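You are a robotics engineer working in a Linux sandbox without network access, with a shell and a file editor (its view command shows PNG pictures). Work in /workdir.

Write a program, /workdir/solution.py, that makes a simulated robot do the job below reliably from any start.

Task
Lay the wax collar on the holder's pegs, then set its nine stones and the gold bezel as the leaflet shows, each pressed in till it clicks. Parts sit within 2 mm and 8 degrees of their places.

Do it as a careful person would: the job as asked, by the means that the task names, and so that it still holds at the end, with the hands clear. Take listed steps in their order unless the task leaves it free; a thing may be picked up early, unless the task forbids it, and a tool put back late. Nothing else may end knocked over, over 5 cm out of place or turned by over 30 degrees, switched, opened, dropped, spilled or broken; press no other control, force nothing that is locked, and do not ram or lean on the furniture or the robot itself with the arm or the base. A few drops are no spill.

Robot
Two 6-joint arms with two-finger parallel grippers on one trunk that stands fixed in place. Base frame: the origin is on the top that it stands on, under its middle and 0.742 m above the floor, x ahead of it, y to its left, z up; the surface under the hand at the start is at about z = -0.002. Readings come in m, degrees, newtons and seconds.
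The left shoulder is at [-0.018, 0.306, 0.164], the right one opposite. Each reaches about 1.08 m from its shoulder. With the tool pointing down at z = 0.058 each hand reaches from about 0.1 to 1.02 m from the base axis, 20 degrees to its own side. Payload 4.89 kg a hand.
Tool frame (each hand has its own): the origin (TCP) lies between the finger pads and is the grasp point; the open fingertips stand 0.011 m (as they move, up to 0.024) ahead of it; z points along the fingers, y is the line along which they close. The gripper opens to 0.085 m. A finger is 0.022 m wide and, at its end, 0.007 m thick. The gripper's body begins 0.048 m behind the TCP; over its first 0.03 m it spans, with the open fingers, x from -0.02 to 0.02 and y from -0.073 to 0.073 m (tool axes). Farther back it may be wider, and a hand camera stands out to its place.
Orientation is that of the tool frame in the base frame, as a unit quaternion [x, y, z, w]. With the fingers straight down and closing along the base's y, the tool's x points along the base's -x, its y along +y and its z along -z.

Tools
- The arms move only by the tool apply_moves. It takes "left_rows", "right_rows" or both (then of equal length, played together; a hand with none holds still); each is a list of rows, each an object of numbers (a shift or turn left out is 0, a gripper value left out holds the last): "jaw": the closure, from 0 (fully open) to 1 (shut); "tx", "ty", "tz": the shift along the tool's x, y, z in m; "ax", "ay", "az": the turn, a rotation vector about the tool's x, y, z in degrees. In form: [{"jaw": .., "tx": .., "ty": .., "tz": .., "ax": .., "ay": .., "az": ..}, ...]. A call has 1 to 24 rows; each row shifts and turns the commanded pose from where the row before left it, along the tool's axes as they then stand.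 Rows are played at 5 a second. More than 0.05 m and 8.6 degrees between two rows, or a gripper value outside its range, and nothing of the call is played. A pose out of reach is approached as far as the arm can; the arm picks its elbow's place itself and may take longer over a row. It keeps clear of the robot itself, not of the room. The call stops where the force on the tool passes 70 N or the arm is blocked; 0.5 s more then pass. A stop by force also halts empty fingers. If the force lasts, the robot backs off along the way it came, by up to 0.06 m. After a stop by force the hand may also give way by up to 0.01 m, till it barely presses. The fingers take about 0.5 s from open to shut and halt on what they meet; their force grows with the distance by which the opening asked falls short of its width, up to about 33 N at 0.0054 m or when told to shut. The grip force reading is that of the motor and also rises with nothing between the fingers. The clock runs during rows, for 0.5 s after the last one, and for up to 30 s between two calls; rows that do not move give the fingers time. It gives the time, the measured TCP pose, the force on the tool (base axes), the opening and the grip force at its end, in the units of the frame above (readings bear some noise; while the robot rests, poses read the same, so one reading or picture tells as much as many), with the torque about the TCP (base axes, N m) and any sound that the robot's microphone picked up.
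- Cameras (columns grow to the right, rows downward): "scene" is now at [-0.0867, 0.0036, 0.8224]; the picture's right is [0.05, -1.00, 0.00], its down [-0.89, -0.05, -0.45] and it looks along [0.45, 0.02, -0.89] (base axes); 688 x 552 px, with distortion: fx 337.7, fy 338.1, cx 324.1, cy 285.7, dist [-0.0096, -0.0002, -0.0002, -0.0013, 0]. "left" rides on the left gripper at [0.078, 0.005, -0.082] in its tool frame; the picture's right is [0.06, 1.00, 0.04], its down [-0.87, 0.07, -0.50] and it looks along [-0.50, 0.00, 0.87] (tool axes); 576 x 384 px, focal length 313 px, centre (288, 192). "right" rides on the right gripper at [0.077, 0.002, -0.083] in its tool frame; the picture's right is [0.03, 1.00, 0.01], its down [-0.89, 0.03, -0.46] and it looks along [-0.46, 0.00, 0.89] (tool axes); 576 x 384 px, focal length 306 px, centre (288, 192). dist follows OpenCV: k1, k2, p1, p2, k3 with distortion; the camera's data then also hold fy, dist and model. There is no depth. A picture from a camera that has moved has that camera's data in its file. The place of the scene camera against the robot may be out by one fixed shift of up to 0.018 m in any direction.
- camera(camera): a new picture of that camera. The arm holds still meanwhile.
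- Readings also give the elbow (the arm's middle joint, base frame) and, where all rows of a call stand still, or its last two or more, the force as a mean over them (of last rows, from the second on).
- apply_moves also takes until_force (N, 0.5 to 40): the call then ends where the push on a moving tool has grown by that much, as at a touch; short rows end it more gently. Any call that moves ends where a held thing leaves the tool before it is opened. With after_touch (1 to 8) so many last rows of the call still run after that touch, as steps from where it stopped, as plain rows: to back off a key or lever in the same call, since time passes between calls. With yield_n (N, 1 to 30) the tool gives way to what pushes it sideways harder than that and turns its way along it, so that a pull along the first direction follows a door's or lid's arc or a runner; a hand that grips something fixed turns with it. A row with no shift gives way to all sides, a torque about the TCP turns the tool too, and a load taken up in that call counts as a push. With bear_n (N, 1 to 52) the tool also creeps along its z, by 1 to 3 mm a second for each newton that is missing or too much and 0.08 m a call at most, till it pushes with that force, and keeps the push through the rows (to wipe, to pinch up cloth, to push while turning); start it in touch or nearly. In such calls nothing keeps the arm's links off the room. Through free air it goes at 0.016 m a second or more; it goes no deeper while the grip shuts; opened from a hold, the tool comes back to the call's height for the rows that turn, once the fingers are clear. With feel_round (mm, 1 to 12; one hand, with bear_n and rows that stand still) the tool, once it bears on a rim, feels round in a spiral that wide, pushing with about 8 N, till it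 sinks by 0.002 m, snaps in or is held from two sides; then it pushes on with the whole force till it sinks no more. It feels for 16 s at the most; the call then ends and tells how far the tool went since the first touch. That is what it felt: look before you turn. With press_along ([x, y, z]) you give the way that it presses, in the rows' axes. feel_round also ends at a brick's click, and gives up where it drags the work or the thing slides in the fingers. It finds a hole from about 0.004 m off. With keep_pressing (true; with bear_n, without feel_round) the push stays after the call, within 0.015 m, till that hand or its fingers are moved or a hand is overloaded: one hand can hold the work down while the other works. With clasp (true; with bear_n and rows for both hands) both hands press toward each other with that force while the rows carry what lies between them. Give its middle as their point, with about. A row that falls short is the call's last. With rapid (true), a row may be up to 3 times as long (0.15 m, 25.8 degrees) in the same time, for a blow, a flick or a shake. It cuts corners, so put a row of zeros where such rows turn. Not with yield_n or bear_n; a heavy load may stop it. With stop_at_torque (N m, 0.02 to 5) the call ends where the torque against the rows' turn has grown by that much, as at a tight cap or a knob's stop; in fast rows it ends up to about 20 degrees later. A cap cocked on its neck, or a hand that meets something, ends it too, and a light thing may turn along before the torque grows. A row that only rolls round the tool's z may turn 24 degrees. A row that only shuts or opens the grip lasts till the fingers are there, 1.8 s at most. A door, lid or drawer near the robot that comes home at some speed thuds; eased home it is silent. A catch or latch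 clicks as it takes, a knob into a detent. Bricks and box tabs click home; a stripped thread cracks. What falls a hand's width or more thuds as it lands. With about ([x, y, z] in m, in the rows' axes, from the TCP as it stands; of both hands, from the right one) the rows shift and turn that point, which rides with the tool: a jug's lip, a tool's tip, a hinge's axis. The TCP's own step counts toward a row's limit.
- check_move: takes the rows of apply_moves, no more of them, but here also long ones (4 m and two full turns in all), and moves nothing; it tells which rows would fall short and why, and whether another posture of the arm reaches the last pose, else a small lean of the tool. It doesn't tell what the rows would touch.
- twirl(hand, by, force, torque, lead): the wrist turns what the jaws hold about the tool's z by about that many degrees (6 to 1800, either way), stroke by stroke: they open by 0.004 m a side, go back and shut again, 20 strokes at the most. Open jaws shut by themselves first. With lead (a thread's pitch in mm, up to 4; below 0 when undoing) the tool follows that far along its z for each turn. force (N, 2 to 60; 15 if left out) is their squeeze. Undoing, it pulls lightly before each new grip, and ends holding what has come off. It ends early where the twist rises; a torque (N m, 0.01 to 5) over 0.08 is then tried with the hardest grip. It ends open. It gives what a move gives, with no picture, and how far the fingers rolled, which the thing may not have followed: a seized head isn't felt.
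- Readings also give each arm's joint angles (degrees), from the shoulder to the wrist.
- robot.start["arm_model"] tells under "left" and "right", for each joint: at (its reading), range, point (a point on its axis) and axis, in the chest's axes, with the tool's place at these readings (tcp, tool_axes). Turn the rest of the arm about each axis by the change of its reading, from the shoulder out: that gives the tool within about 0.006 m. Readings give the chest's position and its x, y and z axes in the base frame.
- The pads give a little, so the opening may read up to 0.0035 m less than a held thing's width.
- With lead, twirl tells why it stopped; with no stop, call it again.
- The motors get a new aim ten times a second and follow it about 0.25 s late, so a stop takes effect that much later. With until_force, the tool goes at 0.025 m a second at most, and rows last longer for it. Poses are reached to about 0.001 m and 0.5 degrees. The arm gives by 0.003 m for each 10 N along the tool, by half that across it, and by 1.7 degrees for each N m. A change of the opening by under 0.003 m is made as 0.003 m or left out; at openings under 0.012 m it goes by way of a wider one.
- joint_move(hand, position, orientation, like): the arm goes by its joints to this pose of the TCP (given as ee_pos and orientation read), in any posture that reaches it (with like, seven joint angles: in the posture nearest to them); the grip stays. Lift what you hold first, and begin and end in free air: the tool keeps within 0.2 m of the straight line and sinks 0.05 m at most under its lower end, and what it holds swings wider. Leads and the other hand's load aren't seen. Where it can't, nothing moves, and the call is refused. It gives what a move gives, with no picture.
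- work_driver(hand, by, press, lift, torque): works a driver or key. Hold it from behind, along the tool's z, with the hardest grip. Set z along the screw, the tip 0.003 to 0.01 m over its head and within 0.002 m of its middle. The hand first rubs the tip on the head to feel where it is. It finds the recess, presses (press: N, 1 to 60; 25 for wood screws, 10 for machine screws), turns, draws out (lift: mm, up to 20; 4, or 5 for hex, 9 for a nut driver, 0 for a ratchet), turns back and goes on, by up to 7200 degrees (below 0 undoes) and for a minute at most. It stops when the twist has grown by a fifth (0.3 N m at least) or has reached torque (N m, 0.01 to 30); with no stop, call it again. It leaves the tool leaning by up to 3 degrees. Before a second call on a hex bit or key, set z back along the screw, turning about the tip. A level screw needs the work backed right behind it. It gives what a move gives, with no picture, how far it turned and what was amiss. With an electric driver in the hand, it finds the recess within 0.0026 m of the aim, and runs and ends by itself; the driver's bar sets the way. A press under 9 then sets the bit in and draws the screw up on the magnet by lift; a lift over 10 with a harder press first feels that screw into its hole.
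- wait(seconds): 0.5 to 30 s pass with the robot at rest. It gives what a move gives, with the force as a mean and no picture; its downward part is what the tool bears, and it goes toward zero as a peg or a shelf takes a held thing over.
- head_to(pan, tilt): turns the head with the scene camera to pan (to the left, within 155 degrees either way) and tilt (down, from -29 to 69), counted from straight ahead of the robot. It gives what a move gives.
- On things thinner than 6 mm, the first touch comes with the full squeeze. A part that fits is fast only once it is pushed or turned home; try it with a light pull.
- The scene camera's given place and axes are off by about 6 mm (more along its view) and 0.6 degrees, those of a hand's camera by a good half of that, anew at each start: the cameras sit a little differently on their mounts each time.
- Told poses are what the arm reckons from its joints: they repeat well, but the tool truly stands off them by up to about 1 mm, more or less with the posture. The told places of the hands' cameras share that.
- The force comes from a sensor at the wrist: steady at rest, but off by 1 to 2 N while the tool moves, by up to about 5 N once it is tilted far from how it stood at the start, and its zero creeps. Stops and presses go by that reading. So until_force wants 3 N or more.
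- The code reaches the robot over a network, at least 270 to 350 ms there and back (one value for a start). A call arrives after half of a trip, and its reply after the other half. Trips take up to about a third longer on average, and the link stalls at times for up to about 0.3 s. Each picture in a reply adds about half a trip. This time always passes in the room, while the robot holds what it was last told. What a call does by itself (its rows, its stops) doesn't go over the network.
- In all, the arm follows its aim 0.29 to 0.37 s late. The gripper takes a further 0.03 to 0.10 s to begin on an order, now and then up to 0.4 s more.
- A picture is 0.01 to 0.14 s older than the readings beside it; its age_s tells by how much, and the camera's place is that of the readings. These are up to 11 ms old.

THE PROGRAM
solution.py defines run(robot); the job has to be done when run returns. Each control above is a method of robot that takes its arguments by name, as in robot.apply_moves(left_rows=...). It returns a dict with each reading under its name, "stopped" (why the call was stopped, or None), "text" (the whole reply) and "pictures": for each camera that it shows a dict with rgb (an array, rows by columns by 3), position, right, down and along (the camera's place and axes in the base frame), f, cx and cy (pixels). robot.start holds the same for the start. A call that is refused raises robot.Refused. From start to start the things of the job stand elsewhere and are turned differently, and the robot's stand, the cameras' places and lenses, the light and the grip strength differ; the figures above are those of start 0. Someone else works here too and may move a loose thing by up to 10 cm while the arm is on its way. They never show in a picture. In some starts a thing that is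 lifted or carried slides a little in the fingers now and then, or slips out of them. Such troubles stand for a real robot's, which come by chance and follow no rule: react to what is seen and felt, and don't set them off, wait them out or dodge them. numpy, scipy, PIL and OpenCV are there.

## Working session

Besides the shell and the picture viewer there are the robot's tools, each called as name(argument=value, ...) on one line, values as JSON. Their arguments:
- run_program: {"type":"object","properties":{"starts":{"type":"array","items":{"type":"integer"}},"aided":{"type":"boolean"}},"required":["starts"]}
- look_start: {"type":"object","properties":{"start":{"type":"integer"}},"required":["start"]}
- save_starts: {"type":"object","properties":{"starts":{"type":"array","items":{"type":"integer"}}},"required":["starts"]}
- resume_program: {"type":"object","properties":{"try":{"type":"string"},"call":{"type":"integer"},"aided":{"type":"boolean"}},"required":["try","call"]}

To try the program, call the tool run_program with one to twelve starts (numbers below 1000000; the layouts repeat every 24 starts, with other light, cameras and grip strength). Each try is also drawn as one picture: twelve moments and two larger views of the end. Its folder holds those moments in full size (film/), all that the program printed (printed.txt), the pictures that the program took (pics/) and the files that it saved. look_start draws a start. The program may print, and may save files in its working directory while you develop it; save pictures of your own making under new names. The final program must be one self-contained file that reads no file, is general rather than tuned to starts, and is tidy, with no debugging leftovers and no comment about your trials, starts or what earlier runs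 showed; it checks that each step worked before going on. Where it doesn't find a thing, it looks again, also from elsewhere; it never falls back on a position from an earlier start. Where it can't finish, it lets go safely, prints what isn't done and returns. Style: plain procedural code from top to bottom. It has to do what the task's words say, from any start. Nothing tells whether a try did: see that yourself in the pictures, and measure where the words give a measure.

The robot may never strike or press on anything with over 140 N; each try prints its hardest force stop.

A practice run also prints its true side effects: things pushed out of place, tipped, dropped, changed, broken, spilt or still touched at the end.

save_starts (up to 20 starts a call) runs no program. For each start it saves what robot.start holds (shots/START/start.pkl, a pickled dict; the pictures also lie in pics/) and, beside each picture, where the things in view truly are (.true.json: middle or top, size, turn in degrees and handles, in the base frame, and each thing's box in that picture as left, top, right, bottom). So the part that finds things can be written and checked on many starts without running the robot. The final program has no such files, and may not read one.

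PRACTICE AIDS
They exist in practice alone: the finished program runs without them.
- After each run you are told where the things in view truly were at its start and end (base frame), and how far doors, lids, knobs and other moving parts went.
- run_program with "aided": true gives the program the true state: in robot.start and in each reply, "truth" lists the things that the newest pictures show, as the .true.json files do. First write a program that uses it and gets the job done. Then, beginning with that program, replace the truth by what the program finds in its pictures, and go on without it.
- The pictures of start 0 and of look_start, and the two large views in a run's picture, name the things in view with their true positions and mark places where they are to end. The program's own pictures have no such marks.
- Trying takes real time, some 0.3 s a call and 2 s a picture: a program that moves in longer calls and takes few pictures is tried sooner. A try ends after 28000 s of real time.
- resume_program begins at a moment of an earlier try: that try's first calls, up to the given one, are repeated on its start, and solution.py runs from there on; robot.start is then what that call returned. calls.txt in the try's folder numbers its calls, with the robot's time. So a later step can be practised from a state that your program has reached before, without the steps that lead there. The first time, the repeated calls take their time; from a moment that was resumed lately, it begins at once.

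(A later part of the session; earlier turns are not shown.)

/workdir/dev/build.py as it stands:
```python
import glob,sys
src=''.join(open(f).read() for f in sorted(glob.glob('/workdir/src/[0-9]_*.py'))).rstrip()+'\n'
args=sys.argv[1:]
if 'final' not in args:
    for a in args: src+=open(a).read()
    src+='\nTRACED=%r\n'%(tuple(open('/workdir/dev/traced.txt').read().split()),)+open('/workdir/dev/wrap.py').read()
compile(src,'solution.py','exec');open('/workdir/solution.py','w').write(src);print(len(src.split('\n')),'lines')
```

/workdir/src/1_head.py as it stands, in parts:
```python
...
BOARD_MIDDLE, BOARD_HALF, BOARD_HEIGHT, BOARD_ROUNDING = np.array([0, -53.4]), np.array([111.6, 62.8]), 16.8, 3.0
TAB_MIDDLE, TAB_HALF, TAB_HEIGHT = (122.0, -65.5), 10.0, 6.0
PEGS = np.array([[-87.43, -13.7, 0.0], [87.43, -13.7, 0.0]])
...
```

```bash
cd /workdir/src; cat 7_job.py
```

```text
# ---------------------------------------------------------------- the collar

def lower_until_touch(hand, goal, beyond, force=3):
    """Lowers the tool slowly to a pose and so far beyond it. Gives how far above that pose it ends."""
    glide(hand, raised(goal, -beyond), 1.5, until_force=force)
    return tool_now(hand)[2, 3] - goal[2, 3]


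def lower_to_ground(hand):
    lower_until_touch(hand, BODY['aim'][hand], tool_now(hand)[2, 3] - ROOM['table'])


def let_go(hand, by=6.0, then=None):
    """Opens the fingers by this much, and takes the tool to the pose in then or else straight up."""
    open_to(hand, opening_now(hand) + by)
    BODY['load'] = []
    glide(hand, raised(BODY['aim'][hand], 30) if then is None else then, 8.0)


def collar_place(hand):
    return raised(ROOM['holder'][hand], COLLAR_THICKNESS * ROOM['scale'])


def collar_points(collar):
    return [apply(collar, COLLAR_EDGES[0][::4] * ROOM['scale'])]


def collar_moves(collar):
    """Yields ways to move the collar, the best first: the hand, the collar's pose in it, its width there, its goal.

    It is carried by its middle. Where no hand gets at that, it is first drawn a little away from the robot.
    """
    for angle in sorted(range(-64, 65, 8), key=abs):
        width = (2 * collar_half_width(abs(angle) - 5) + 1.7) * ROOM['scale']
        for hand in (BODY['working'], OTHER[BODY['working']]):
            place = collar_place(hand) if abs(angle) < 20 else pose((25, 0, 0)) @ collar
            for yaw in (angle, angle + 180):
                grip = inverse(pose((ARC_RADIUS - 0.5) * ROOM['scale'] * radial(angle) + 19 * UP, pointing_down(yaw)))
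                tools = [raised(end @ inverse(grip), lift) for end in (collar, place) for lift in (0, 60)]
                if all(fits(hand, tool, width + 8, room=-2) for tool in tools):
                    yield hand, grip, width, place


def grip_lightly(hand, width):
    """Closes the fingers a little further each time till they just bear, since a firm grip dents the wax."""
    for squeeze in np.arange(0.0, 2.6, 0.25):
        open_to(hand, width - squeeze)
        if reading(hand, 'gripper_force') > 1.2:
            return True
        open_to(hand, width + 4)
    return False


def take_collar(hand, collar, grip, width):
    """From just above it, makes sure that the collar is still there and grips it. Tells whether it is held."""
    goal = collar @ inverse(grip)
    if not glide(hand, raised(goal, 8), 8.0):
        return False
    fit = fit_outline([take_view(hand)], collar_outline, collar, (0.5, 0.5, 0.5, 0.2, 0.2, 0.2), (4, 3, 2, 2))
    if fit['match'] < 0.35 or lower_until_touch(hand, goal, 2) > 2.5:
        return False
    glide(hand, raised(BODY['aim'][hand], 1))
    return grip_lightly(hand, width)


def carry_collar(hand, grip):
    """Lowers the held collar over the pegs. Gives the pose in which it is likely to lie now."""
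    pivot = inverse(grip)[:3, 3] * (1, 1, 0)
    BODY['load'] = collar_points(grip)
    glide(hand, raised(BODY['aim'][hand], 16), 3.0)
    for _ in range(4):
        arrived = travel(hand, raised(collar_place(hand) @ inverse(grip), 20), stride=20.0)
        fit = fit_outline([take_view(hand)], collar_outline, tool_now(hand) @ grip, (0.6, 0.6, 0.4, 2, 2, 1), pivot=pivot)
        if reading(hand, 'gripper_force') < 0.6 and fit['match'] < 0.4:
            break
        if arrived:
            if fit['match'] > 0.4:
                grip = inverse(tool_now(hand)) @ fit['pose']
            goal = collar_place(hand) @ inverse(grip)
            glide(hand, raised(goal, 14), 5.0)
            lower_until_touch(hand, goal, 0.5)
            break
    else:
        lower_to_ground(hand)
    collar = tool_now(hand) @ grip
    return pose(np.minimum(collar[:3, 3], (np.inf, np.inf, collar_place(hand)[2, 3])), turn(z=yaw_of(collar)))


def move_collar(collar):
    """Moves the collar in the first way that the robot can. Gives the pose in which it is likely to lie now."""
    for hand, grip, width, place in collar_moves(collar):
        use_hand(hand)
        open_to(hand, width + 7)
        goal = collar @ inverse(grip)
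        if travel(hand, raised(goal, 25), [raised(goal, -2)]):
            if take_collar(hand, collar, grip, width):
                grip = inverse(tool_now(hand)) @ collar
                if np.allclose(place, collar_place(hand)):
                    collar = carry_collar(hand, grip)
                else:
                    glide(hand, place @ inverse(grip), 2.0, until_force=5)
                    collar = tool_now(hand) @ grip
            let_go(hand, 8.0)
            break
    return collar


def lay_collar(rough):
    """Lays the collar on the pegs, again if a look shows that it doesn't sit. Gives its pose on the holder."""
    for attempt in range(12):
        hand = next(collar_moves(rough), [BODY['working']])[0]
        collar = locate_collar(hand, rough)
        if collar is None:
            spotted = spot_collar(sweep(attempt))
            rough = rough if spotted is None else spotted
            continue
        marks = np.vstack([PEGS, ARC_RADIUS * radial(0)]) * ROOM['scale']
        off = inverse(collar_place(hand)) @ collar
        if (length(apply(off, marks) - marks) < (1.8, 1.8, 2.8)).all():
            return pose(off[:3, 3] * (1, 1, 0), turn(z=yaw_of(off)))
        rough = move_collar(collar)
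    raise RuntimeError('the collar does not sit on the pegs')


# ---------------------------------------------------------------- the stones and the bezel

def holding(hand):
    return opening_now(hand) > 5 and reading(hand, 'gripper_force') > 5


def width_across(name, grip):
    """The width between the fingers of a part that has this pose in the tool frame."""
    return np.ptp(apply(grip, part_corners(name) * ROOM['scale'])[:, 1])


def lowest_of(name, lying):
    return apply(lying, part_corners(name) * ROOM['scale'])[:, 2].min()


def ready_to_set(name, grip):
    """Whether a part that is held so can be set with the fingers clear of its rim and its neighbours."""
    crosswise, lengthwise = np.abs(grip[1, :2]) > 0.99
    square_on = lengthwise or crosswise and name != 'small oval stone' or not PARTS[name]['repeat']
    return square_on and tilt_of(grip) > 170 and abs(apply(grip, middle_of(name))[0]) < 4.5


def grip_ways(name, lying):
    """Ways to take a part: the tool's yaw and pitch, the part's place along the pads, their height, and a cost.

    A part that isn't upright is taken in a corner of the pads, its dome toward the camera, so that the hand
    can lean over and stand it on its foot. A stone that stands on its dome is first laid on its side.
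    """
    part, yaws = PARTS[name], yaw_of(lying) + np.arange(0, 360, 15)
    holds = {(sign * pitch, sign * shift) for sign in (1, -1)
             for pitch, shift in ((0, 0), (0, 3), (0, 7), (0, 9), (12, 0), (12, -8), (25, -5), (35, -7), (52, -8))}
    if tilt_of(lying) < 5:
        righting, low = [], RIM_HEIGHT + 0.4
    elif tilt_of(lying) > 160:
        turned, pitch, shift, low = (0, -17, -7, part['dome'] + 3.2) if part['dome'] else (90, -35, 6, 4.0)
        righting = [(yaw + turned, pitch, shift, low, 10 * (k % 2) - 25)
                    for k, yaw in enumerate(yaws[::6 if part['repeat'] else 1])]
    else:
        low = max(1.5, apply(lying, middle_of(name))[2] - lowest_of(name, lying) - 3)
        yaws = np.degrees(np.arctan2(-lying[1, 2], -lying[0, 2])) + np.arange(0, 360, 15)
        righting = [(yaws[0], 0, -6, low, -25), (yaws[0], 20, -6, low, -10)]
        if tilt_of(lying) > 115:
            righting.append((yaws[0], -25, -7, low, -32))
    askew = np.abs(wrapped(yaws - yaws[0], 180)) / 6 * bool(righting)
    return righting + [(yaw, pitch, shift, low, cost + abs(shift) / 2 + abs(pitch) / 10)
                       for yaw, cost in zip(yaws, askew) for pitch, shift in holds]


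def crowding(view, points, on_plate):
    """A cost that grows with the share of these points over the ground at which something lies or is set."""
    hue, light, _ = colours_at(view, points)
    taken = [length((points - place)[..., :2]) < PARTS[name]['half'][1] + 2 for (name, _), place in ROOM['set'].items()]
    strewn = (holder_distance(points) > 7) & ~looks_bare(hue, light * on_plate)
    return 60 * min(strewn.mean(), 0.3) + 250 * np.any(taken, axis=0).mean()


def part_grips(hand, name, lying, above):
    """The tool poses in which a part can be taken, the best first."""
    middle, ground = apply(lying, middle_of(name)), lowest_of(name, lying)
    grips = []
    for yaw, pitch, shift, low, cost in grip_ways(name, lying):
        tool = pose((*middle[:2], ground + low), pointing_down(yaw, pitch))
        width = width_across(name, inverse(tool) @ lying)
        tool = tool @ pose((-shift, 0, -fingertip(width)))
        stages = tool, drawn_back(tool), raised(drawn_back(tool), 40)
        if not all(fits(hand, stage, width + 7, room=-1) for stage in stages):
            continue
        soles = np.array([[(x, sign * (width / 2 + y), fingertip(width)) for x in range(-12, 13, 2)]
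                          for y in range(3, 13) for sign in (1, -1)])
        cost += crowding(above, apply(tool, soles), ground > ROOM['table'] + 2.5)
        gap = room_gap(hand, tool, np.vstack(finger_boxes(width + 7)))
        roll = abs(posture_of(hand, tool) - posture_of(hand, tool_now(hand)))[5]
        misses = sum(length((tool - other)[:3, 3]) < 8 and abs(tool[:, 1] @ other[:, 1]) > 0.9
                     for other in ROOM['failed grips'])
        cost += 20 * np.exp(-gap / 1.5) + np.exp(-gap / 10) + roll / 200 + 10 * misses
        grips.append((cost + 8 * (not ready_to_set(name, inverse(tool) @ lying)), tool))
    return [tool for _, tool in sorted(grips, key=lambda grip: grip[0])]


def height_error(hand, name, lying):
    """How much higher a part lies than it was seen to, as the fingertips tell that touch the flat ground beside it."""
    ground = apply(tool_now(hand), [(x, 0, fingertip(opening_now(hand))) for x in (-11, 11)])[:, 2].min()
    error, height = ground - lowest_of(name, lying), ground - ROOM['table']
    likely = abs(error) < 2 and height < BOARD_HEIGHT + 4 or 0 < error and height < 1.5
    return error if likely and abs(lying[2, 2]) > 0.99 else 0.0


def take_part(hand, name, lying, above):
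    """Picks a part up, after feeling with the open fingers how high it lies. Gives its pose in the tool, or None."""
    for goal in part_grips(hand, name, lying, above)[:20]:
        grip = inverse(goal) @ lying
        width = width_across(name, grip)
        if abs(opening_now(hand) - width - 7) > 1.5:
            open_to(hand, width + 7)
        if travel(hand, drawn_back(goal), [raised(goal, 9), goal]):
            break
    else:
        BODY['out of reach'][hand].append(lying[:3, 3])
        return None
    BODY['sounds'].append('start')
    freedom = (0.4, 0.4, 0.2, 0, 0, 1.5 * bool(PARTS[name]['repeat']))
    fit = fit_outline([take_view(hand)], part_outline(name, lying), lying, freedom, (4, 3, 2, 2))
    lying, goal = fit['pose'], fit['pose'] @ inverse(grip)
    leeway = 2.0 if tilt_of(lying) < 5 else 3.5
    if fit['match'] > 0.45 and glide(hand, raised(goal, 9), 8.0) and lower_until_touch(hand, goal, 10) < leeway:
        lying = raised(lying, height_error(hand, name, lying))
        goal = lying @ inverse(grip)
        glide(hand, raised(goal, max(0, tool_now(hand)[2, 3] + 0.6 - goal[2, 3])), 5.0)
        open_to(hand, 0)
        grip = inverse(tool_now(hand)) @ lying
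        if -3 < width - opening_now(hand) < (3 if ready_to_set(name, grip) else 8) and not clicked():
            glide(hand, drawn_back(BODY['aim'][hand]), 8.0)
            if holding(hand):
                return pose((0, -apply(grip, middle_of(name))[1], 0)) @ grip
    ROOM['failed grips'].append(goal)
    let_go(hand, then=drawn_back(goal))
    return None


def grip_as_seen(hand, name, grip):
    """The pose of the held part in the tool frame, put right if a picture shows that it has slid."""
    view = take_view(hand)
    held = view['tool'] @ grip
    fit = fit_outline([view], part_outline(name, held), held, (2, 2), (10, 8, 6, 4, 3, 2, 2))
    slide = (inverse(view['tool']) @ fit['pose'] - grip)[0, 3]
    return pose((slide, 0, 0)) @ grip if fit['match'] > 0.45 and abs(slide) > 1.0 else grip


def clicked():
    """Whether a click was heard, and nothing has come out again since."""
    return BODY['sounds'][-1:] == ['snap']


def push(hand, forces):
    """Presses down from where the tool bears, with these forces in turn till it clicks, and eases off.

    The arm gives under the load, upward and a little outward, so it is aimed that much the other way.
    """
    def bear(force):
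        goal = pose(-force * give) @ tool
        ended = play(hand, rows_along([BODY['aim'][hand]] + straight(BODY['aim'][hand], goal, 2.0)) + [{}] * 3)
        BODY['aim'][hand] = goal if ended else tool_now(hand)
        return ended

    tool, lacking = tool_now(hand), 0.0
    give = 0.36 * UP + 0.055 * turn(z=SIDE[hand] * posture_of(hand, tool)[0])[:, 0]
    for force in forces:
        if not bear(force + lacking):
            return
        lacking = np.clip(lacking + force - reading(hand, 'ft_force')[2], -8, 16)
        if clicked():
            break
    bear(2 + lacking)


def feel_for_seat(hand, radius):
    play(hand, [{}] * 3, bear_n=20, feel_round=radius, press_along=(-tool_now(hand)[2, :3]).tolist())
    BODY['aim'][hand] = tool_now(hand)


def put_in_seat(hand, name, angle, grip):
    """Brings the held part to its seat and presses it in. Tells whether it clicked or at least sank in."""
    repeat = PARTS[name]['repeat']
    across = (0 if repeat else angle) - yaw_of(inverse(grip))
    turns = np.arange(0, 360, repeat) if repeat else across + np.array([0, 180, 25, -25, 205, 155])
    seats = [seat_of(hand, angle) @ pose(axes=turn(z=yaw)) for yaw in turns]

    def effort(way):
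        roll = posture_of(hand, way[1] @ inverse(grip))[5] - posture_of(hand, tool_now(hand))[5]
        return abs(wrapped(way[0] - across, 180)) + abs(roll) / 20

    def sunk():
        return tool_now(hand)[2, 3] - goal[2, 3] < RIM_HEIGHT - 0.9

    for _, seat in sorted(zip(turns, seats), key=effort):
        goal = seat @ inverse(grip)
        if fits(hand, raised(goal, 12), opening_now(hand) + 6, room=8):
            if any(holding(hand) and travel(hand, raised(goal, 18), [goal], 30.0) for _ in range(2)):
                break
    else:
        return False
    BODY['sounds'].append('start')
    for radius in (3, 4, 5):
        grip = grip_as_seen(hand, name, grip)
        goal = seat @ inverse(grip)
        if not (holding(hand) and ready_to_set(name, grip) and glide(hand, raised(goal, 7), 8.0)):
            return False
        height = lower_until_touch(hand, goal, 3)
        if holding(hand) and height < 6 and not sunk():
            feel_for_seat(hand, radius)
        if holding(hand) and sunk() and not clicked():
            push(hand, (24, 34))
        if clicked() or holding(hand) and sunk():
            return True
        glide(hand, raised(goal, 18), 5.0)
    return False


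def press_home(hand, name, angle):
    """Presses with the fingertips on a part that lies in its seat. Tells whether it clicks or has stayed in."""
    part, seat = PARTS[name], seat_of(hand, angle)
    opening = 0 if part['dome'] else (2 * part['half'][1] - 7) * ROOM['scale']
    open_to(hand, opening)
    top = seat[:3, 3] + ((part['wall'] + (part['dome'] or BEAD_HEIGHT)) * ROOM['scale'] + fingertip(opening)) * UP
    goals = [pose(top, pointing_down(yaw_of(seat) + angle + yaw)) for yaw in (0, 180)]
    for goal in sorted(goals, key=lambda goal: length(step_between(tool_now(hand), goal)[3:])):
        if travel(hand, raised(goal, 9), [goal]):
            BODY['sounds'].append('start')
            if -2 < lower_until_touch(hand, goal, 3) < RIM_HEIGHT - 0.3 and not clicked():
                push(hand, (28, 38) if part['dome'] else (36, 43, 50, 57))
            height = tool_now(hand)[2, 3] - goal[2, 3]
            glide(hand, raised(goal, 25), 8.0)
            return clicked() or 'snap' in BODY['sounds'] and abs(height) < 0.9
    return False


def righting_lean(name, grip):
    """How far the hand leans over to stand the held part on its foot, or on its side where the foot is too far."""
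    lean = np.degrees(np.arctan2(grip[0, 2], -grip[2, 2]))
    if abs(lean) > 118:
        return min(lean % 360 - 85, 68) if PARTS[name]['dome'] else 74
    return np.clip(lean, -35, 60 if lean < 100 else 68) * (lean > -60)


def over_open_table(tool):
    """Whether nothing lies on the table wherever the gripper comes near it in this pose."""
    underside = [(-50, y, z) for y in (-25, 25) for z in range(-200, -79, 30)]
    points = apply(tool, np.vstack(finger_boxes(40) + [underside]))
    return (map_value(ROOM['open'], points[points[:, 2] < ROOM['table'] + 28]) > 18).all()


def mark_taken(place, radius):
    ROOM['open'] = np.clip(length((MAP - place)[..., :2]) - radius, 0, ROOM['open'])


def put_down(hand, name, grip):
    """Stands the held part on open table, leaning the hand as far as that needs and there is room for.

    Gives the place near which it lies.
    """
    lean, yaw = righting_lean(name, grip), yaw_of(tool_now(hand))
    points = level(0)[::12, ::12].reshape(-1, 3)
    costs = length(points - ROOM['holder'][hand][:3, 3]) - 20 * np.minimum(map_value(ROOM['open'], points), 45)
    places = [place for place in points[np.argsort(costs)[:150]]
              if fits(hand, pose(place + 25 * UP, pointing_down(0)), 40, room=20)]
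    for share, place, turned in product((1, 0.9, 0.75, 0), places, sorted(range(-150, 181, 30), key=abs)):
        tool = pose(axes=pointing_down(yaw + turned, share * lean))
        corners = apply(tool @ grip, part_corners(name) * ROOM['scale'])
        goal = pose(place - (*corners.mean(axis=0)[:2], corners[:, 2].min())) @ tool
        if not (over_open_table(goal) and fits(hand, goal, 40, room=4) and fits(hand, raised(goal, 40), 40, room=14)):
            continue
        lowest = raised(goal, max(-4, ROOM['table'] - (apply(goal, HAND[:, :3])[:, 2] - HAND[:, 3]).min()))
        if travel(hand, raised(goal, 40), [goal], 30.0):
            if glide(hand, raised(lowest, 14), until_force=8) and lower_until_touch(hand, lowest, 0) < 12:
                let_go(hand, 8.0)
                mark_taken(place, 0)
                return place + 5 * UP
            glide(hand, raised(goal, 40))
            mark_taken(place, 20)
        if not holding(hand):
            return resting_level(tool_now(hand)[:3, 3])
    raise RuntimeError(f'there is no room to put the {name} down')


def seat_of(hand, angle):
    return collar_place(hand) @ ROOM['collar'] @ pose(ARC_RADIUS * ROOM['scale'] * radial(angle))


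def move_part(hand, name, angle, lying, above):
    """Takes a part and tries to set it. Tells whether it is in, and gives the place near which it lies now."""
    seat = seat_of(hand, angle)
    place, home = apply(lying, middle_of(name)), apply(seat, middle_of(name))
    if length((place - home)[:2]) < 2 and tilt_of(lying) < 30 and press_home(hand, name, angle):
        return True, home
    grip = take_part(hand, name, lying, above)
    if grip is None:
        return False, place
    if ready_to_set(name, grip) and put_in_seat(hand, name, angle, grip):
        let_go(hand, 5.0)
        return clicked() or press_home(hand, name, angle), home
    return False, put_down(hand, name, grip) if holding(hand) else resting_level(tool_now(hand)[:3, 3])


def set_part(name, angle):
    """Finds a part and sets it; takes it anew when it slips or isn't held well. Tells whether it is in."""
    for attempt in range(16):
        found = find_part(name)
        if found is None:
            break
        hand, lying, above = found
        done, place = move_part(hand, name, angle, lying, above)
        if done:
            ROOM['set'][name, angle] = place
            return True
        look_there_first(name, place)
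        if attempt and holder_distance(place) < 12:
            ROOM['collar'] = lay_collar(collar_place(hand) @ ROOM['collar'])
    return False


# ---------------------------------------------------------------- the job

def begin(robot):
    """Until the table has been seen, its far half counts as taken, and the arms keep within the robot's width."""
    BODY.clear()
    BODY.update(robot=robot, reading=robot.start, working='right', load=[], sounds=[], gains={}, wood={}, camera={},
                mount={hand: np.eye(4) for hand in SIDE})
    BODY['aim'] = {hand: tool_now(hand) for hand in SIDE}
    BODY['out of reach'] = {hand: [] for hand in SIDE}
    ROOM.clear()
    ROOM.update({'table': -4.0, 'scale': 1.03, 'corner': pose((600, 0, 0)),
                 'leaflet': pose((380, 0, 0)), 'leaflet width': 2000.0, 'failed grips': [], 'set': {},
                 'sightings': {name: [] for name in PARTS}, 'ruled out': {name: [] for name in PARTS}})
    for hand in SIDE:
        glide(hand, raised(tool_now(hand), 100), 40.0)
    BODY['trail'] = {hand: [tool_now(hand)] for hand in SIDE}


def come_loose(name, angle):
    """Presses again on a part that was set. Tells whether it has to be set anew."""
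    hand = hand_for(ROOM['set'][name, angle] + 5 * UP)
    use_hand(hand)
    if press_home(hand, name, angle):
        return False
    look_there_first(name, ROOM['set'].pop((name, angle)))
    return True


def run(robot):
    begin(robot)
    to_do = [('wax collar', 0.0)] + STEPS
    try:
        rough, first = survey(), BODY['working']
        note_sightings(ROOM['survey'] + measure_holder(first) + measure_holder(OTHER[first]), PARTS, MAP)
        ROOM['collar'] = lay_collar(rough)
        to_do.pop(0)
        for _ in range(2 * len(STEPS)):
            BODY['sounds'].clear()
            if not (to_do and set_part(*to_do[0])):
                break
            earlier = [step for step in STEPS if step not in to_do and 'pop' in BODY['sounds']]
            to_do[:1] = [step for step in earlier if come_loose(*step)]
    except Exception as trouble:
        print('Stopped:', trouble)
    hand = BODY['working']
    if opening_now(hand) > 5 and reading(hand, 'gripper_force') > 1:
        lower_to_ground(hand)
        let_go(hand)
    for hand in (hand, OTHER[hand]):
        park(hand)
    print('Not done: ' + ', '.join(name for name, _ in to_do) if to_do else 'The collar is laid and all parts are in.')
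```

```bash
cd /workdir/dev && sed -i 's/TAB_MIDDLE, TAB_HALF, TAB_HEIGHT = (122.0, -65.5), 10.0, 6.0/TAB_MIDDLE, TAB_HALF, TAB_HEIGHT = (122.0, -65.0), 10.3, 6.0/' ../src/1_head.py && cat x6.py && cat dig.py && python build.py x6.py && cp -r ../src ../src_047
```

```text
_set_part, _put_in_seat, _follow = set_part, put_in_seat, follow
_arm = [0, 0]; _rng = []
def set_part(name, angle):
    if not _rng: _rng.append(np.random.default_rng(int(BODY['robot'].start['pictures']['left']['rgb'].sum()) % 100000 + SEED))
    _arm[0] = int(_rng[0].random() < SHARE)
    ok = _set_part(name, angle)
    if not ok: print('FAILED', name, angle, len(BODY['robot'].log))
    return True
def put_in_seat(*a):
    _arm[1], _arm[0] = _arm[0], 0
    try: return _put_in_seat(*a)
    finally: _arm[1] = 0
def follow(hand, path, **o):
    if _arm[1] and len(path) > 2:
        _arm[1] = 0
        k = int(len(path) * _rng[0].uniform(0.55, 1.1)) + 1
        rows = rows_along([BODY['aim'][hand]] + path)[:k]
        rows[max(0, len(rows) - _rng[0].integers(1, 3))]['jaw'] = float(1 - (opening_now(hand) + 9) / FULL_OPENING)
        play(hand, rows + [{}, {}]); BODY['aim'][hand] = tool_now(hand)
        _T.append('%4d  drop() -> %s' % (len(BODY['robot'].log), _short(tool_now(hand))))
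        open_to(hand, 0)
        return False
    return _follow(hand, path, **o)
SEED, SHARE = 1, 0.35
"""one line per attempt"""
import re,sys,glob
def go(d):
    out=[];cur=''
    for l in open(d+'/trace.txt'):
        m=re.match(r' *(\d+) +(\w+)\((.*?)\)(?: -> (.*?))?(?: \| (.*))?$',l.rstrip())
        if not m: continue
        n,f,a,r,st=m.groups();r=r or '';st=st or ''
        if ') -> ' in l: a=l[l.index('(')+1:l.index(') -> ')];r=l[l.index(') -> ')+5:].split(' | ')[0].strip()
        snd=''.join(' *'+s.upper() for s in ('snap','pop','thud','crack','click') if ' '+s in st)
        mt=re.search(r'match:([0-9.]+)',r)
        if f in('set_part','lay_collar','measure_holder','check_seats'): out.append(cur);cur='%s %s'%(n,a.replace(' stone','')[:16] if f=='set_part' else f[:8]+' '+a[:1])
        elif f=='drop': cur+=' DROP'+n
        elif f=='sweep': cur+=' SWEEP'
        elif f=='check_sighting': cur+=' [%s'%(r[1:2].upper() if r!='None' else '-')
        elif f=='locate_part': cur+=' f'+mt[1][1:]+('' if ' t0.0' in r else '/T'+re.search(r' t(\d+)',r)[1])
        elif f=='fit_outline': cur+=' '+mt[1][1:]+(' s'+re.search(r'scale:(\S+)',r)[1]+' '+r[7:r.index(' t0')] if 'holder' in a else '')
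        elif f=='take_part': cur+=' take'+(r.split(' y')[0]+'>'+('t'+r.split(' t')[1][:-3] if float(r.split(' t')[1][:-1])>2 else '') if r!='None' else '-FAIL')
        elif f=='lower_until_touch': cur+=' h'+'%.1f'%float(r or 99)
        elif f=='grip_as_seen':
            d_=float(r[1:].split()[0])-float(a[a.index('<')+1:].split()[0]) if r.startswith('<') else 99
            if abs(d_)>.1: cur+=' SLID%.1f'%d_
        elif f=='push': cur+=' p'
        elif f=='feel_for_seat': cur+=' FEEL'
        elif f in('press_home','put_down','carry_collar','take_collar','grip_lightly','locate_collar'): cur+=' '+{'press_home':'top','put_down':'PUTDOWN','carry_collar':'carry'+a[0],'grip_lightly':'light','take_collar':'take'+a[0],'locate_collar':'loc'+a[0]}[f]+('-FAIL' if r in('False','None') else '')
        elif f=='put_in_seat': cur+=' seat'+('-FAIL' if r=='False' else '')
        elif f=='travel' and r=='False': cur+=' X' if not cur.endswith('X') else 'X'
        if 'limit' in st or 'blocked' in st: cur+=' !STOP%s'%n
        if 'left the' in st or 'leaves' in st or 'slip' in st: cur+=' !LOST%s'%n
        cur+=snd
    print('==',d);print('\n'.join(x for x in out+[cur] if x.strip()!='SWEEP' and (ALL or re.search(r'FAIL|FEEL|PUT|SLID|POP|X|!|SWEEP|\[-|/T|THUD|CRACK|top',x))))
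ALL='-a' in sys.argv
for a in sys.argv[1:]:
    for d in sorted(glob.glob('/workdir/runs/'+a),key=lambda d:int(d.split('start')[-1])): go(d)
1708 lines
```

run_program(starts=[148,149,135,154,155,156,157,158,159,160], aided=true)

```text
start 148: the program ran to its end; ended at 1307 s after 641 calls; force stops 0; side effects: none; picture: runs/047_start148/film.png
truly, at the start (base frame, m): wax collar model middle [0.315, 0.317, 0.009], turned -46.0 degrees; large oval stone middle [0.455, -0.353, -0.002], turned 141.0 degrees; square stone middle [0.257, -0.181, 0.004], turned -22.0 degrees; small oval stone middle [0.092, -0.002, -0.003], turned -28.0 degrees; small oval stone middle [0.424, -0.172, -0.003], turned -33.0 degrees; round stone middle [0.147, -0.132, -0.003], turned 60.0 degrees; round stone middle [0.41, -0.27, -0.003], turned 89.0 degrees; small round stone middle [0.409, -0.219, -0.003], turned -106.0 degrees; small round stone middle [0.434, 0.044, -0.003], turned 3.0 degrees; beaded bezel middle [0.26, -0.35, -0.004], turned 69.0 degrees; leaflet middle [0.599, 0.029, 0.126], turned -97.0 degrees; shellac jar middle [0.611, -0.353, 0.045], turned -95.0 degrees; talc jar middle [0.523, -0.695, 0.045], turned -154.0 degrees
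truly, at the end (base frame, m): wax collar model middle [0.311, 0.072, 0.025], turned -96.0 degrees; large oval stone middle [0.278, 0.075, 0.031], turned -95.0 degrees; square stone middle [0.287, 0.107, 0.031], turned -6.0 degrees; square stone middle [0.28, 0.043, 0.031], turned -96.0 degrees; small oval stone middle [0.291, 0.018, 0.031], turned -98.0 degrees; small oval stone middle [0.303, 0.129, 0.031], turned 83.0 degrees; round stone middle [0.323, 0.145, 0.031], turned 139.0 degrees; round stone middle [0.307, -0.002, 0.031], turned 178.0 degrees; small round stone middle [0.327, -0.016, 0.031], turned -58.0 degrees; small round stone middle [0.345, 0.155, 0.031], turned -75.0 degrees; beaded bezel middle [0.278, 0.075, 0.029], turned 85.0 degrees; leaflet middle [0.599, 0.029, 0.126], turned -97.0 degrees; model rest middle [0.314, 0.315, -0.001], turned -52.0 degrees; stone sorting board middle [0.299, -0.205, -0.005], turned -93.0 degrees
The collar is laid and all parts are in.
VERDICT ok [2.2 0.8 0. ]
calls 641 pictures 117 snaps 10 clock 1306.5 cpu 95

start 149: the program ran to its end; ended at 1152 s after 585 calls; force stops 0; side effects: none; picture: runs/047_start149/film.png
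truly, at the start (base frame, m): 
truly, at the end (base frame, m): 
The collar is laid and all parts are in.
VERDICT [('round stone', 53.7, [143.0, 0.0, 0.0])] [1.8 0.1 0. ]
calls 585 pictures 102 snaps 10 clock 1151.0 cpu 84

start 135: the program ran to its end; ended at 1022 s after 484 calls; force stops 0; side effects: none; picture: runs/047_start135/film.png
truly, at the start (base frame, m): wax collar model middle [0.188, 0.187, 0.017], turned -119.0 degrees; large oval stone middle [0.111, -0.168, 0.006], turned 82.0 degrees; square stone middle [0.359, -0.372, 0.011], turned 35.0 degrees; square stone middle [0.458, -0.241, 0.005], turned 126.0 degrees; small oval stone middle [0.464, -0.3, 0.011], turned -100.0 degrees; round stone middle [0.339, -0.536, 0.005], turned 36.0 degrees; beaded bezel middle [0.48, -0.505, 0.004], turned 87.0 degrees; leaflet middle [0.508, 0.056, 0.127], turned -81.0 degrees; rubber pad middle [0.445, -0.916, 0.016], turned -92.0 degrees; double mould frame middle [0.291, -1.057, 0.009], turned -136.0 degrees; rubber bed middle [0.51, -1.016, 0.006], turned -88.0 degrees
truly, at the end (base frame, m): wax collar model middle [0.324, -0.085, 0.032], turned -85.0 degrees; large oval stone middle [0.292, -0.088, 0.038], turned 95.0 degrees; square stone middle [0.295, -0.057, 0.038], turned 5.0 degrees; square stone middle [0.3, -0.119, 0.038], turned 95.0 degrees; small oval stone middle [0.314, -0.141, 0.038], turned -85.0 degrees; small oval stone middle [0.305, -0.032, 0.038], turned -86.0 degrees; round stone middle [0.334, -0.157, 0.038], turned -68.0 degrees; small round stone middle [0.281, -0.258, 0.005], turned -106.0 degrees; beaded bezel middle [0.292, -0.088, 0.036], turned -85.0 degrees; leaflet middle [0.508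, 0.056, 0.127], turned -81.0 degrees; stone sorting board middle [0.401, -0.367, 0.003], turned -92.0 degrees; model rest middle [0.187, 0.188, 0.007], turned -119.0 degrees
REFUSED apply_moves the rows must be a list of 1 to 24 entries
apply_moves(**{f'{hand}_rows': rows}, **options)
                      ~~~~~~~~~~~~~~~~~~~~~~~~~^^^^^^^^^^^^^^^^^^^^^^^^^^^^^^^^^^^^^
  File "solution.py", line 1655, in call
    try: rep = getattr(s.r, name)(**kw)
               ~~~~~~~~~~~~~~~~~~^^^^^^
           ~~~~~~~~~~~~^^
Refused: the rows must be a list of 1 to 24 entries

Stopped: the rows must be a list of 1 to 24 entries
Not done: round stone, small round stone, small round stone
VERDICT [('round stone', -53.7, [146.0, 1.0, 0.0]), ('small round stone', 68.8, [118.0, 32.0, 0.0]), ('small round stone', -68.8, [267.0, 32.0, 0.0])] [1.6 1.2 0. ]
calls 484 pictures 80 snaps 7 clock 1021.0 cpu 84

start 154: the program ran to its end; ended at 283 s after 119 calls; force stops 0; side effects: none; picture: runs/047_start154/film.png
truly, at the start (base frame, m): wax collar model middle [0.238, 0.4, 0.016], turned -102.0 degrees; large oval stone middle [0.138, 0.124, 0.005], turned -38.0 degrees; square stone middle [0.074, 0.101, 0.005], turned 157.0 degrees; square stone middle [0.162, 0.178, 0.005], turned -164.0 degrees; small oval stone middle [0.176, 0.255, 0.005], turned -37.0 degrees; small oval stone middle [0.346, -0.121, 0.005], turned -140.0 degrees; round stone middle [0.396, 0.08, 0.005], turned -58.0 degrees; small round stone middle [0.115, 0.009, 0.005], turned -76.0 degrees; small round stone middle [0.379, 0.128, 0.005], turned 1.0 degrees; beaded bezel middle [0.112, -0.114, 0.003], turned 42.0 degrees; leaflet middle [0.558, 0.105, 0.14], turned -92.0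 degrees; stone paper carton middle [0.622, 0.642, 0.036], turned -55.0 degrees; model rest middle [0.235, 0.406, 0.006], turned -115.0 degrees; shellac jar middle [0.568, -0.359, 0.049], turned -152.0 degrees; stone sorting board middle [0.271, -0.197, 0.002], turned -135.0 degrees
truly, at the end (base frame, m): wax collar model middle [0.238, 0.4, 0.016], turned -102.0 degrees; large oval stone middle [0.138, 0.124, 0.005], turned -38.0 degrees; square stone middle [0.074, 0.101, 0.005], turned 157.0 degrees; square stone middle [0.162, 0.178, 0.005], turned -164.0 degrees; small oval stone middle [0.176, 0.255, 0.005], turned -37.0 degrees; small oval stone middle [0.346, -0.121, 0.005], turned -140.0 degrees; round stone middle [0.396, 0.08, 0.005], turned -58.0 degrees; small round stone middle [0.115, 0.009, 0.005], turned -76.0 degrees; small round stone middle [0.379, 0.128, 0.005], turned 1.0 degrees; beaded bezel middle [0.112, -0.114, 0.003], turned 42.0 degrees; stone paper carton middle [0.622, 0.642, 0.036], turned -55.0 degrees; leaflet middle [0.558, 0.105, 0.14], turned -92.0 degrees
Traceback (most recent call last):
  File "solution.py", line 1677, in g
    try: r = f(*a, **k)
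             ~^^^^^^^^^
  File "solution.py", line 949, in measure_holder
    raise RuntimeError('the holder could not be measured')
RuntimeError: the holder could not be measured

Stopped: the holder could not be measured
Not done: wax collar, large oval stone, gold bezel, square stone, square stone, small oval stone, small oval stone, round stone, round stone, small round stone, small round stone
VERDICT no collar [0 0 0]
calls 119 pictures 27 snaps 0 clock 282.1 cpu 16

start 155: the program ran to its end; ended at 1402 s after 692 calls; force stops 0; side effects: none; picture: runs/047_start155/film.png
truly, at the start (base frame, m): wax collar model middle [0.15, 0.21, 0.016], turned -96.0 degrees; large oval stone middle [0.464, -0.355, 0.005], turned -93.0 degrees; square stone middle [0.309, -0.27, 0.01], turned -132.0 degrees; square stone middle [0.126, -0.018, 0.004], turned -44.0 degrees; small oval stone middle [0.387, -0.1, 0.004], turned -59.0 degrees; round stone middle [0.373, -0.351, 0.007], turned 19.0 degrees; round stone middle [0.396, -0.023, 0.004], turned -64.0 degrees; small round stone middle [0.49, -0.18, 0.004], turned -140.0 degrees; beaded bezel middle [0.173, -0.068, 0.003], turned 104.0 degrees; shellac jar middle [0.623, -0.362, 0.051], turned -40.0 degrees; leaflet middle [0.552, 0.075, 0.134], turned -82.0 degrees; talc jar middle [0.662, -0.701, 0.051], turned -52.0 degrees; stone sorting board middle [0.299, -0.253, 0.002], turned -90.0 degrees
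truly, at the end (base frame, m): wax collar model middle [0.294, 0.016, 0.031], turned -87.0 degrees; large oval stone middle [0.262, 0.014, 0.037], turned -87.0 degrees; square stone middle [0.265, 0.045, 0.037], turned -177.0 degrees; square stone middle [0.269, -0.016, 0.037], turned 3.0 degrees; small oval stone middle [0.283, -0.039, 0.037], turned 91.0 degrees; small oval stone middle [0.277, 0.07, 0.037], turned 92.0 degrees; round stone middle [0.301, -0.056, 0.037], turned -126.0 degrees; round stone middle [0.294, 0.088, 0.037], turned -117.0 degrees; small round stone middle [0.322, -0.066, 0.037], turned -68.0 degrees; small round stone middle [0.314, 0.101, 0.037], turned 124.0 degrees; beaded bezel middle [0.262, 0.014, 0.035], turned 95.0 degrees; leaflet middle [0.552, 0.075, 0.134], turned -82.0 degrees; model rest middle [0.155, 0.214, 0.006], turned -115.0 degrees; stone sorting board middle [0.299, -0.253, 0.002], turned -90.0 degrees
The collar is laid and all parts are in.
VERDICT ok [1.8 0.3 0. ]
calls 692 pictures 117 snaps 10 clock 1401.4 cpu 120

start 156: the program ran to its end; ended at 1695 s after 884 calls; force stops 0; side effects: none; picture: runs/047_start156/film.png
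truly, at the start (base frame, m): wax collar model middle [0.334, 0.238, 0.01], turned 85.0 degrees; large oval stone middle [0.332, -0.317, 0.005], turned -93.0 degrees; square stone middle [0.201, -0.061, -0.002], turned 119.0 degrees; square stone middle [0.165, -0.063, -0.002], turned 101.0 degrees; small oval stone middle [0.381, -0.044, -0.002], turned -18.0 degrees; small oval stone middle [0.499, -0.229, -0.002], turned 52.0 degrees; round stone middle [0.313, -0.415, -0.002], turned 104.0 degrees; small round stone middle [0.357, -0.335, 0.004], turned -164.0 degrees; small round stone middle [0.39, -0.1, -0.002], turned 170.0 degrees; beaded bezel middle [0.334, -0.159, -0.004], turned 152.0 degrees; shellac jar middle [0.64, -0.521, 0.043], turned -91.0 degrees; leaflet middle [0.545, 0.039, 0.132], turned -84.0 degrees; talc jar middle [0.59, -0.802, 0.043], turned -78.0 degrees
truly, at the end (base frame, m): wax collar model middle [0.298, -0.006, 0.025], turned -91.0 degrees; large oval stone middle [0.266, -0.005, 0.031], turned -92.0 degrees; square stone middle [0.272, 0.025, 0.03], turned 89.0 degrees; square stone middle [0.27, -0.037, 0.03], turned 89.0 degrees; small oval stone middle [0.285, 0.049, 0.03], turned -90.0 degrees; small oval stone middle [0.283, -0.06, 0.03], turned 90.0 degrees; round stone middle [0.303, 0.066, 0.03], turned 53.0 degrees; round stone middle [0.3, -0.079, 0.03], turned -113.0 degrees; small round stone middle [0.324, 0.077, 0.03], turned 139.0 degrees; small round stone middle [0.321, -0.091, 0.03], turned 147.0 degrees; beaded bezel middle [0.266, -0.005, 0.029], turned 89.0 degrees; leaflet middle [0.545, 0.039, 0.132], turned -84.0 degrees; model rest middle [0.326, 0.236, 0.0], turned -91.0 degrees; stone sorting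 board middle [0.291, -0.296, -0.004], turned -85.0 degrees
The collar is laid and all parts are in.
VERDICT ok [2.  0.1 0. ]
calls 884 pictures 160 snaps 11 clock 1694.7 cpu 117

start 157: the program ran to its end; ended at 1277 s after 632 calls; force stops 0; side effects: none; picture: runs/047_start157/film.png
truly, at the start (base frame, m): wax collar model middle [0.214, 0.294, 0.01], turned -84.0 degrees; large oval stone middle [0.136, 0.017, -0.001], turned -108.0 degrees; square stone middle [0.352, -0.134, -0.002], turned 158.0 degrees; square stone middle [0.185, 0.023, -0.002], turned 116.0 degrees; small oval stone middle [0.114, -0.108, -0.002], turned 81.0 degrees; small oval stone middle [0.204, -0.045, -0.002], turned -146.0 degrees; round stone middle [0.229, -0.139, -0.002], turned -129.0 degrees; round stone middle [0.393, -0.127, -0.002], turned 11.0 degrees; small round stone middle [0.217, -0.107, -0.002], turned -148.0 degrees; small round stone middle [0.431, -0.239, -0.002], turned 139.0 degrees; beaded bezel middle [0.588, -0.233, -0.003], turned -123.0 degrees; shellac jar middle [0.652, -0.377, 0.041], turned -133.0 degrees; leaflet middle [0.559, 0.042, 0.118], turned -77.0 degrees; stone sorting board middle [0.321, -0.278, -0.004], turned -94.0 degrees; stone paper carton middle [0.628, 0.544, 0.03], turned -78.0 degrees
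truly, at the end (base frame, m): wax collar model middle [0.303, 0.012, 0.025], turned -89.0 degrees; large oval stone middle [0.27, 0.011, 0.032], turned -90.0 degrees; square stone middle [0.277, -0.02, 0.031], turned 91.0 degrees; square stone middle [0.275, 0.043, 0.031], turned 91.0 degrees; small oval stone middle [0.287, 0.068, 0.031], turned 90.0 degrees; small oval stone middle [0.29, -0.044, 0.031], turned -89.0 degrees; round stone middle [0.305, 0.086, 0.031], turned -76.0 degrees; round stone middle [0.309, -0.062, 0.031], turned -46.0 degrees; small round stone middle [0.326, 0.099, 0.031], turned -125.0 degrees; small round stone middle [0.33, -0.073, 0.031], turned -91.0 degrees; beaded bezel middle [0.27, 0.011, 0.03], turned -89.0 degrees; leaflet middle [0.559, 0.042, 0.118], turned -77.0 degrees; stone sorting board middle [0.321, -0.278, -0.004], turned -94.0 degrees; model rest middle [0.216, 0.297, -0.001], turned -96.0 degrees
The collar is laid and all parts are in.
VERDICT [('round stone', -53.7, [3.0, 0.0, 0.0])] [2.3 0.2 0. ]
calls 632 pictures 111 snaps 10 clock 1275.9 cpu 84

start 158: the program ran to its end; ended at 913 s after 453 calls; force stops 0; side effects: none; picture: runs/047_start158/film.png
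truly, at the start (base frame, m): wax collar model middle [0.269, 0.409, 0.013], turned -109.0 degrees; large oval stone middle [0.443, -0.258, 0.002], turned -174.0 degrees; square stone middle [0.152, 0.173, 0.001], turned -51.0 degrees; square stone middle [0.218, -0.093, 0.007], turned 80.0 degrees; small oval stone middle [0.424, -0.143, 0.001], turned 123.0 degrees; small oval stone middle [0.38, -0.109, 0.001], turned -154.0 degrees; round stone middle [0.085, -0.059, 0.001], turned -102.0 degrees; round stone middle [0.155, 0.094, 0.001], turned 79.0 degrees; small round stone middle [0.254, -0.305, 0.001], turned 69.0 degrees; small round stone middle [0.288, -0.118, 0.007], turned -123.0 degrees; beaded bezel middle [0.543, -0.077, 0.0], turned 171.0 degrees; leaflet middle [0.519, 0.215, 0.134], turned -100.0 degrees; shellac jar middle [0.565, -0.344, 0.047], turned -113.0 degrees; stone sorting board middle [0.275, -0.158, -0.001], turned -93.0 degrees; stone paper carton middle [0.599, 0.583, 0.033], turned -109.0 degrees
truly, at the end (base frame, m): wax collar model middle [0.255, 0.106, 0.028], turned -89.0 degrees; large oval stone middle [0.222, 0.105, 0.035], turned -89.0 degrees; square stone middle [0.228, 0.074, 0.034], turned -90.0 degrees; square stone middle [0.227, 0.137, 0.034], turned 91.0 degrees; small oval stone middle [0.24, 0.161, 0.034], turned 91.0 degrees; small oval stone middle [0.241, 0.051, 0.034], turned -90.0 degrees; round stone middle [0.258, 0.179, 0.034], turned -65.0 degrees; round stone middle [0.26, 0.033, 0.034], turned 134.0 degrees; small round stone middle [0.278, 0.191, 0.034], turned 59.0 degrees; small round stone middle [0.281, 0.021, 0.034], turned -174.0 degrees; beaded bezel middle [0.222, 0.105, 0.033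], turned -89.0 degrees; leaflet middle [0.519, 0.215, 0.134], turned -100.0 degrees; stone sorting board middle [0.275, -0.158, -0.001], turned -93.0 degrees; model rest middle [0.264, 0.411, 0.003], turned -90.0 degrees
The collar is laid and all parts are in.
VERDICT ok [1.  0.3 0. ]
calls 453 pictures 82 snaps 10 clock 912.2 cpu 68

start 159: the program ran to its end; ended at 1069 s after 509 calls; force stops 0; side effects: none; picture: runs/047_start159/film.png
truly, at the start (base frame, m): wax collar model middle [0.188, 0.187, 0.017], turned -119.0 degrees; large oval stone middle [0.111, -0.168, 0.006], turned 82.0 degrees; square stone middle [0.359, -0.372, 0.011], turned 35.0 degrees; square stone middle [0.458, -0.241, 0.005], turned 126.0 degrees; small oval stone middle [0.334, -0.228, 0.006], turned -70.0 degrees; small oval stone middle [0.464, -0.3, 0.011], turned -100.0 degrees; round stone middle [0.339, -0.536, 0.005], turned 36.0 degrees; round stone middle [0.403, -0.366, 0.011], turned 113.0 degrees; small round stone middle [0.331, -0.376, 0.011], turned -180.0 degrees; small round stone middle [0.281, -0.258, 0.005], turned -106.0 degrees; beaded bezel middle [0.48, -0.505, 0.004], turned 87.0 degrees; leaflet middle [0.508, 0.056, 0.127], turned -81.0 degrees; shellac jar middle [0.682, -0.52, 0.053], turned -139.0 degrees; talc jar middle [0.694, -0.792, 0.053], turned -60.0 degrees; rubber pad middle [0.445, -0.916, 0.016], turned -92.0 degrees; wooden block middle [0.445, -0.916, 0.006], turned -92.0 degrees
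truly, at the end (base frame, m): wax collar model middle [0.324, -0.085, 0.032], turned -85.0 degrees; large oval stone middle [0.292, -0.088, 0.038], turned 94.0 degrees; square stone middle [0.295, -0.056, 0.038], turned 5.0 degrees; square stone middle [0.3, -0.118, 0.038], turned -175.0 degrees; small oval stone middle [0.306, -0.032, 0.038], turned 95.0 degrees; small oval stone middle [0.315, -0.141, 0.038], turned -86.0 degrees; round stone middle [0.339, -0.537, 0.005], turned 35.0 degrees; round stone middle [0.334, -0.157, 0.038], turned 156.0 degrees; small round stone middle [0.281, -0.258, 0.005], turned -106.0 degrees; beaded bezel middle [0.292, -0.088, 0.036], turned 95.0 degrees; leaflet middle [0.508, 0.056, 0.127], turned -81.0 degrees; stone sorting board middle [0.401, -0.367, 0.003], turned -92.0 degrees; model rest middle [0.187, 0.188, 0.007], turned -119.0 degrees
REFUSED apply_moves the rows must be a list of 1 to 24 entries
apply_moves(**{f'{hand}_rows': rows}, **options)
                      ~~~~~~~~~~~~~~~~~~~~~~~~~^^^^^^^^^^^^^^^^^^^^^^^^^^^^^^^^^^^^^
  File "solution.py", line 1655, in call
    try: rep = getattr(s.r, name)(**kw)
               ~~~~~~~~~~~~~~~~~~^^^^^^
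           ~~~~~~~~~~~~^^
Refused: the rows must be a list of 1 to 24 entries

Stopped: the rows must be a list of 1 to 24 entries
Not done: round stone, small round stone, small round stone
VERDICT [('round stone', -53.7, [145.0, 1.0, 0.0]), ('small round stone', 68.8, [117.0, 32.0, 0.0]), ('small round stone', -68.8, [266.0, 32.0, 0.0])] [0.9 0.6 0. ]
calls 509 pictures 92 snaps 7 clock 1068.5 cpu 89

start 160: the program ran to its end; ended at 1302 s after 615 calls; force stops 0; side effects: none; picture: runs/047_start160/film.png
truly, at the start (base frame, m): wax collar model middle [0.219, 0.304, 0.014], turned -171.0 degrees; large oval stone middle [0.46, -0.411, 0.003], turned 90.0 degrees; square stone middle [0.435, -0.285, 0.003], turned 117.0 degrees; square stone middle [0.367, -0.14, 0.003], turned -90.0 degrees; small oval stone middle [0.186, -0.024, 0.003], turned 0.0 degrees; round stone middle [0.394, -0.016, 0.003], turned 59.0 degrees; round stone middle [0.388, 0.088, 0.003], turned -18.0 degrees; small round stone middle [0.163, -0.155, 0.003], turned -136.0 degrees; beaded bezel middle [0.272, -0.315, 0.007], turned -92.0 degrees; leaflet middle [0.56, -0.015, 0.137], turned -88.0 degrees; shellac jar middle [0.632, -0.458, 0.049], turned -154.0 degrees; talc jar middle [0.645, -0.761, 0.049], turned -146.0 degrees; stone sorting board middle [0.33, -0.266, 0.001], turned -90.0 degrees
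truly, at the end (base frame, m): wax collar model middle [0.294, 0.015, 0.029], turned -87.0 degrees; large oval stone middle [0.263, 0.014, 0.035], turned 93.0 degrees; square stone middle [0.266, 0.044, 0.034], turned -177.0 degrees; square stone middle [0.269, -0.016, 0.034], turned -87.0 degrees; small oval stone middle [0.277, 0.067, 0.034], turned 95.0 degrees; small oval stone middle [0.283, -0.038, 0.034], turned 93.0 degrees; round stone middle [0.293, 0.086, 0.034], turned 35.0 degrees; round stone middle [0.301, -0.054, 0.034], turned -55.0 degrees; small round stone middle [0.322, -0.064, 0.034], turned 179.0 degrees; small round stone middle [0.313, 0.098, 0.034], turned 143.0 degrees; beaded bezel middle [0.263, 0.014, 0.033], turned -86.0 degrees; leaflet middle [0.56, -0.015, 0.137], turned -88.0 degrees; stone sorting board middle [0.33, -0.266, 0.001], turned -90.0 degrees; model rest middle [0.206, 0.306, 0.004], turned -134.0 degrees
The collar is laid and all parts are in.
VERDICT ok [1.3 0.1 0. ]
calls 615 pictures 97 snaps 10 clock 1301.8 cpu 87
```

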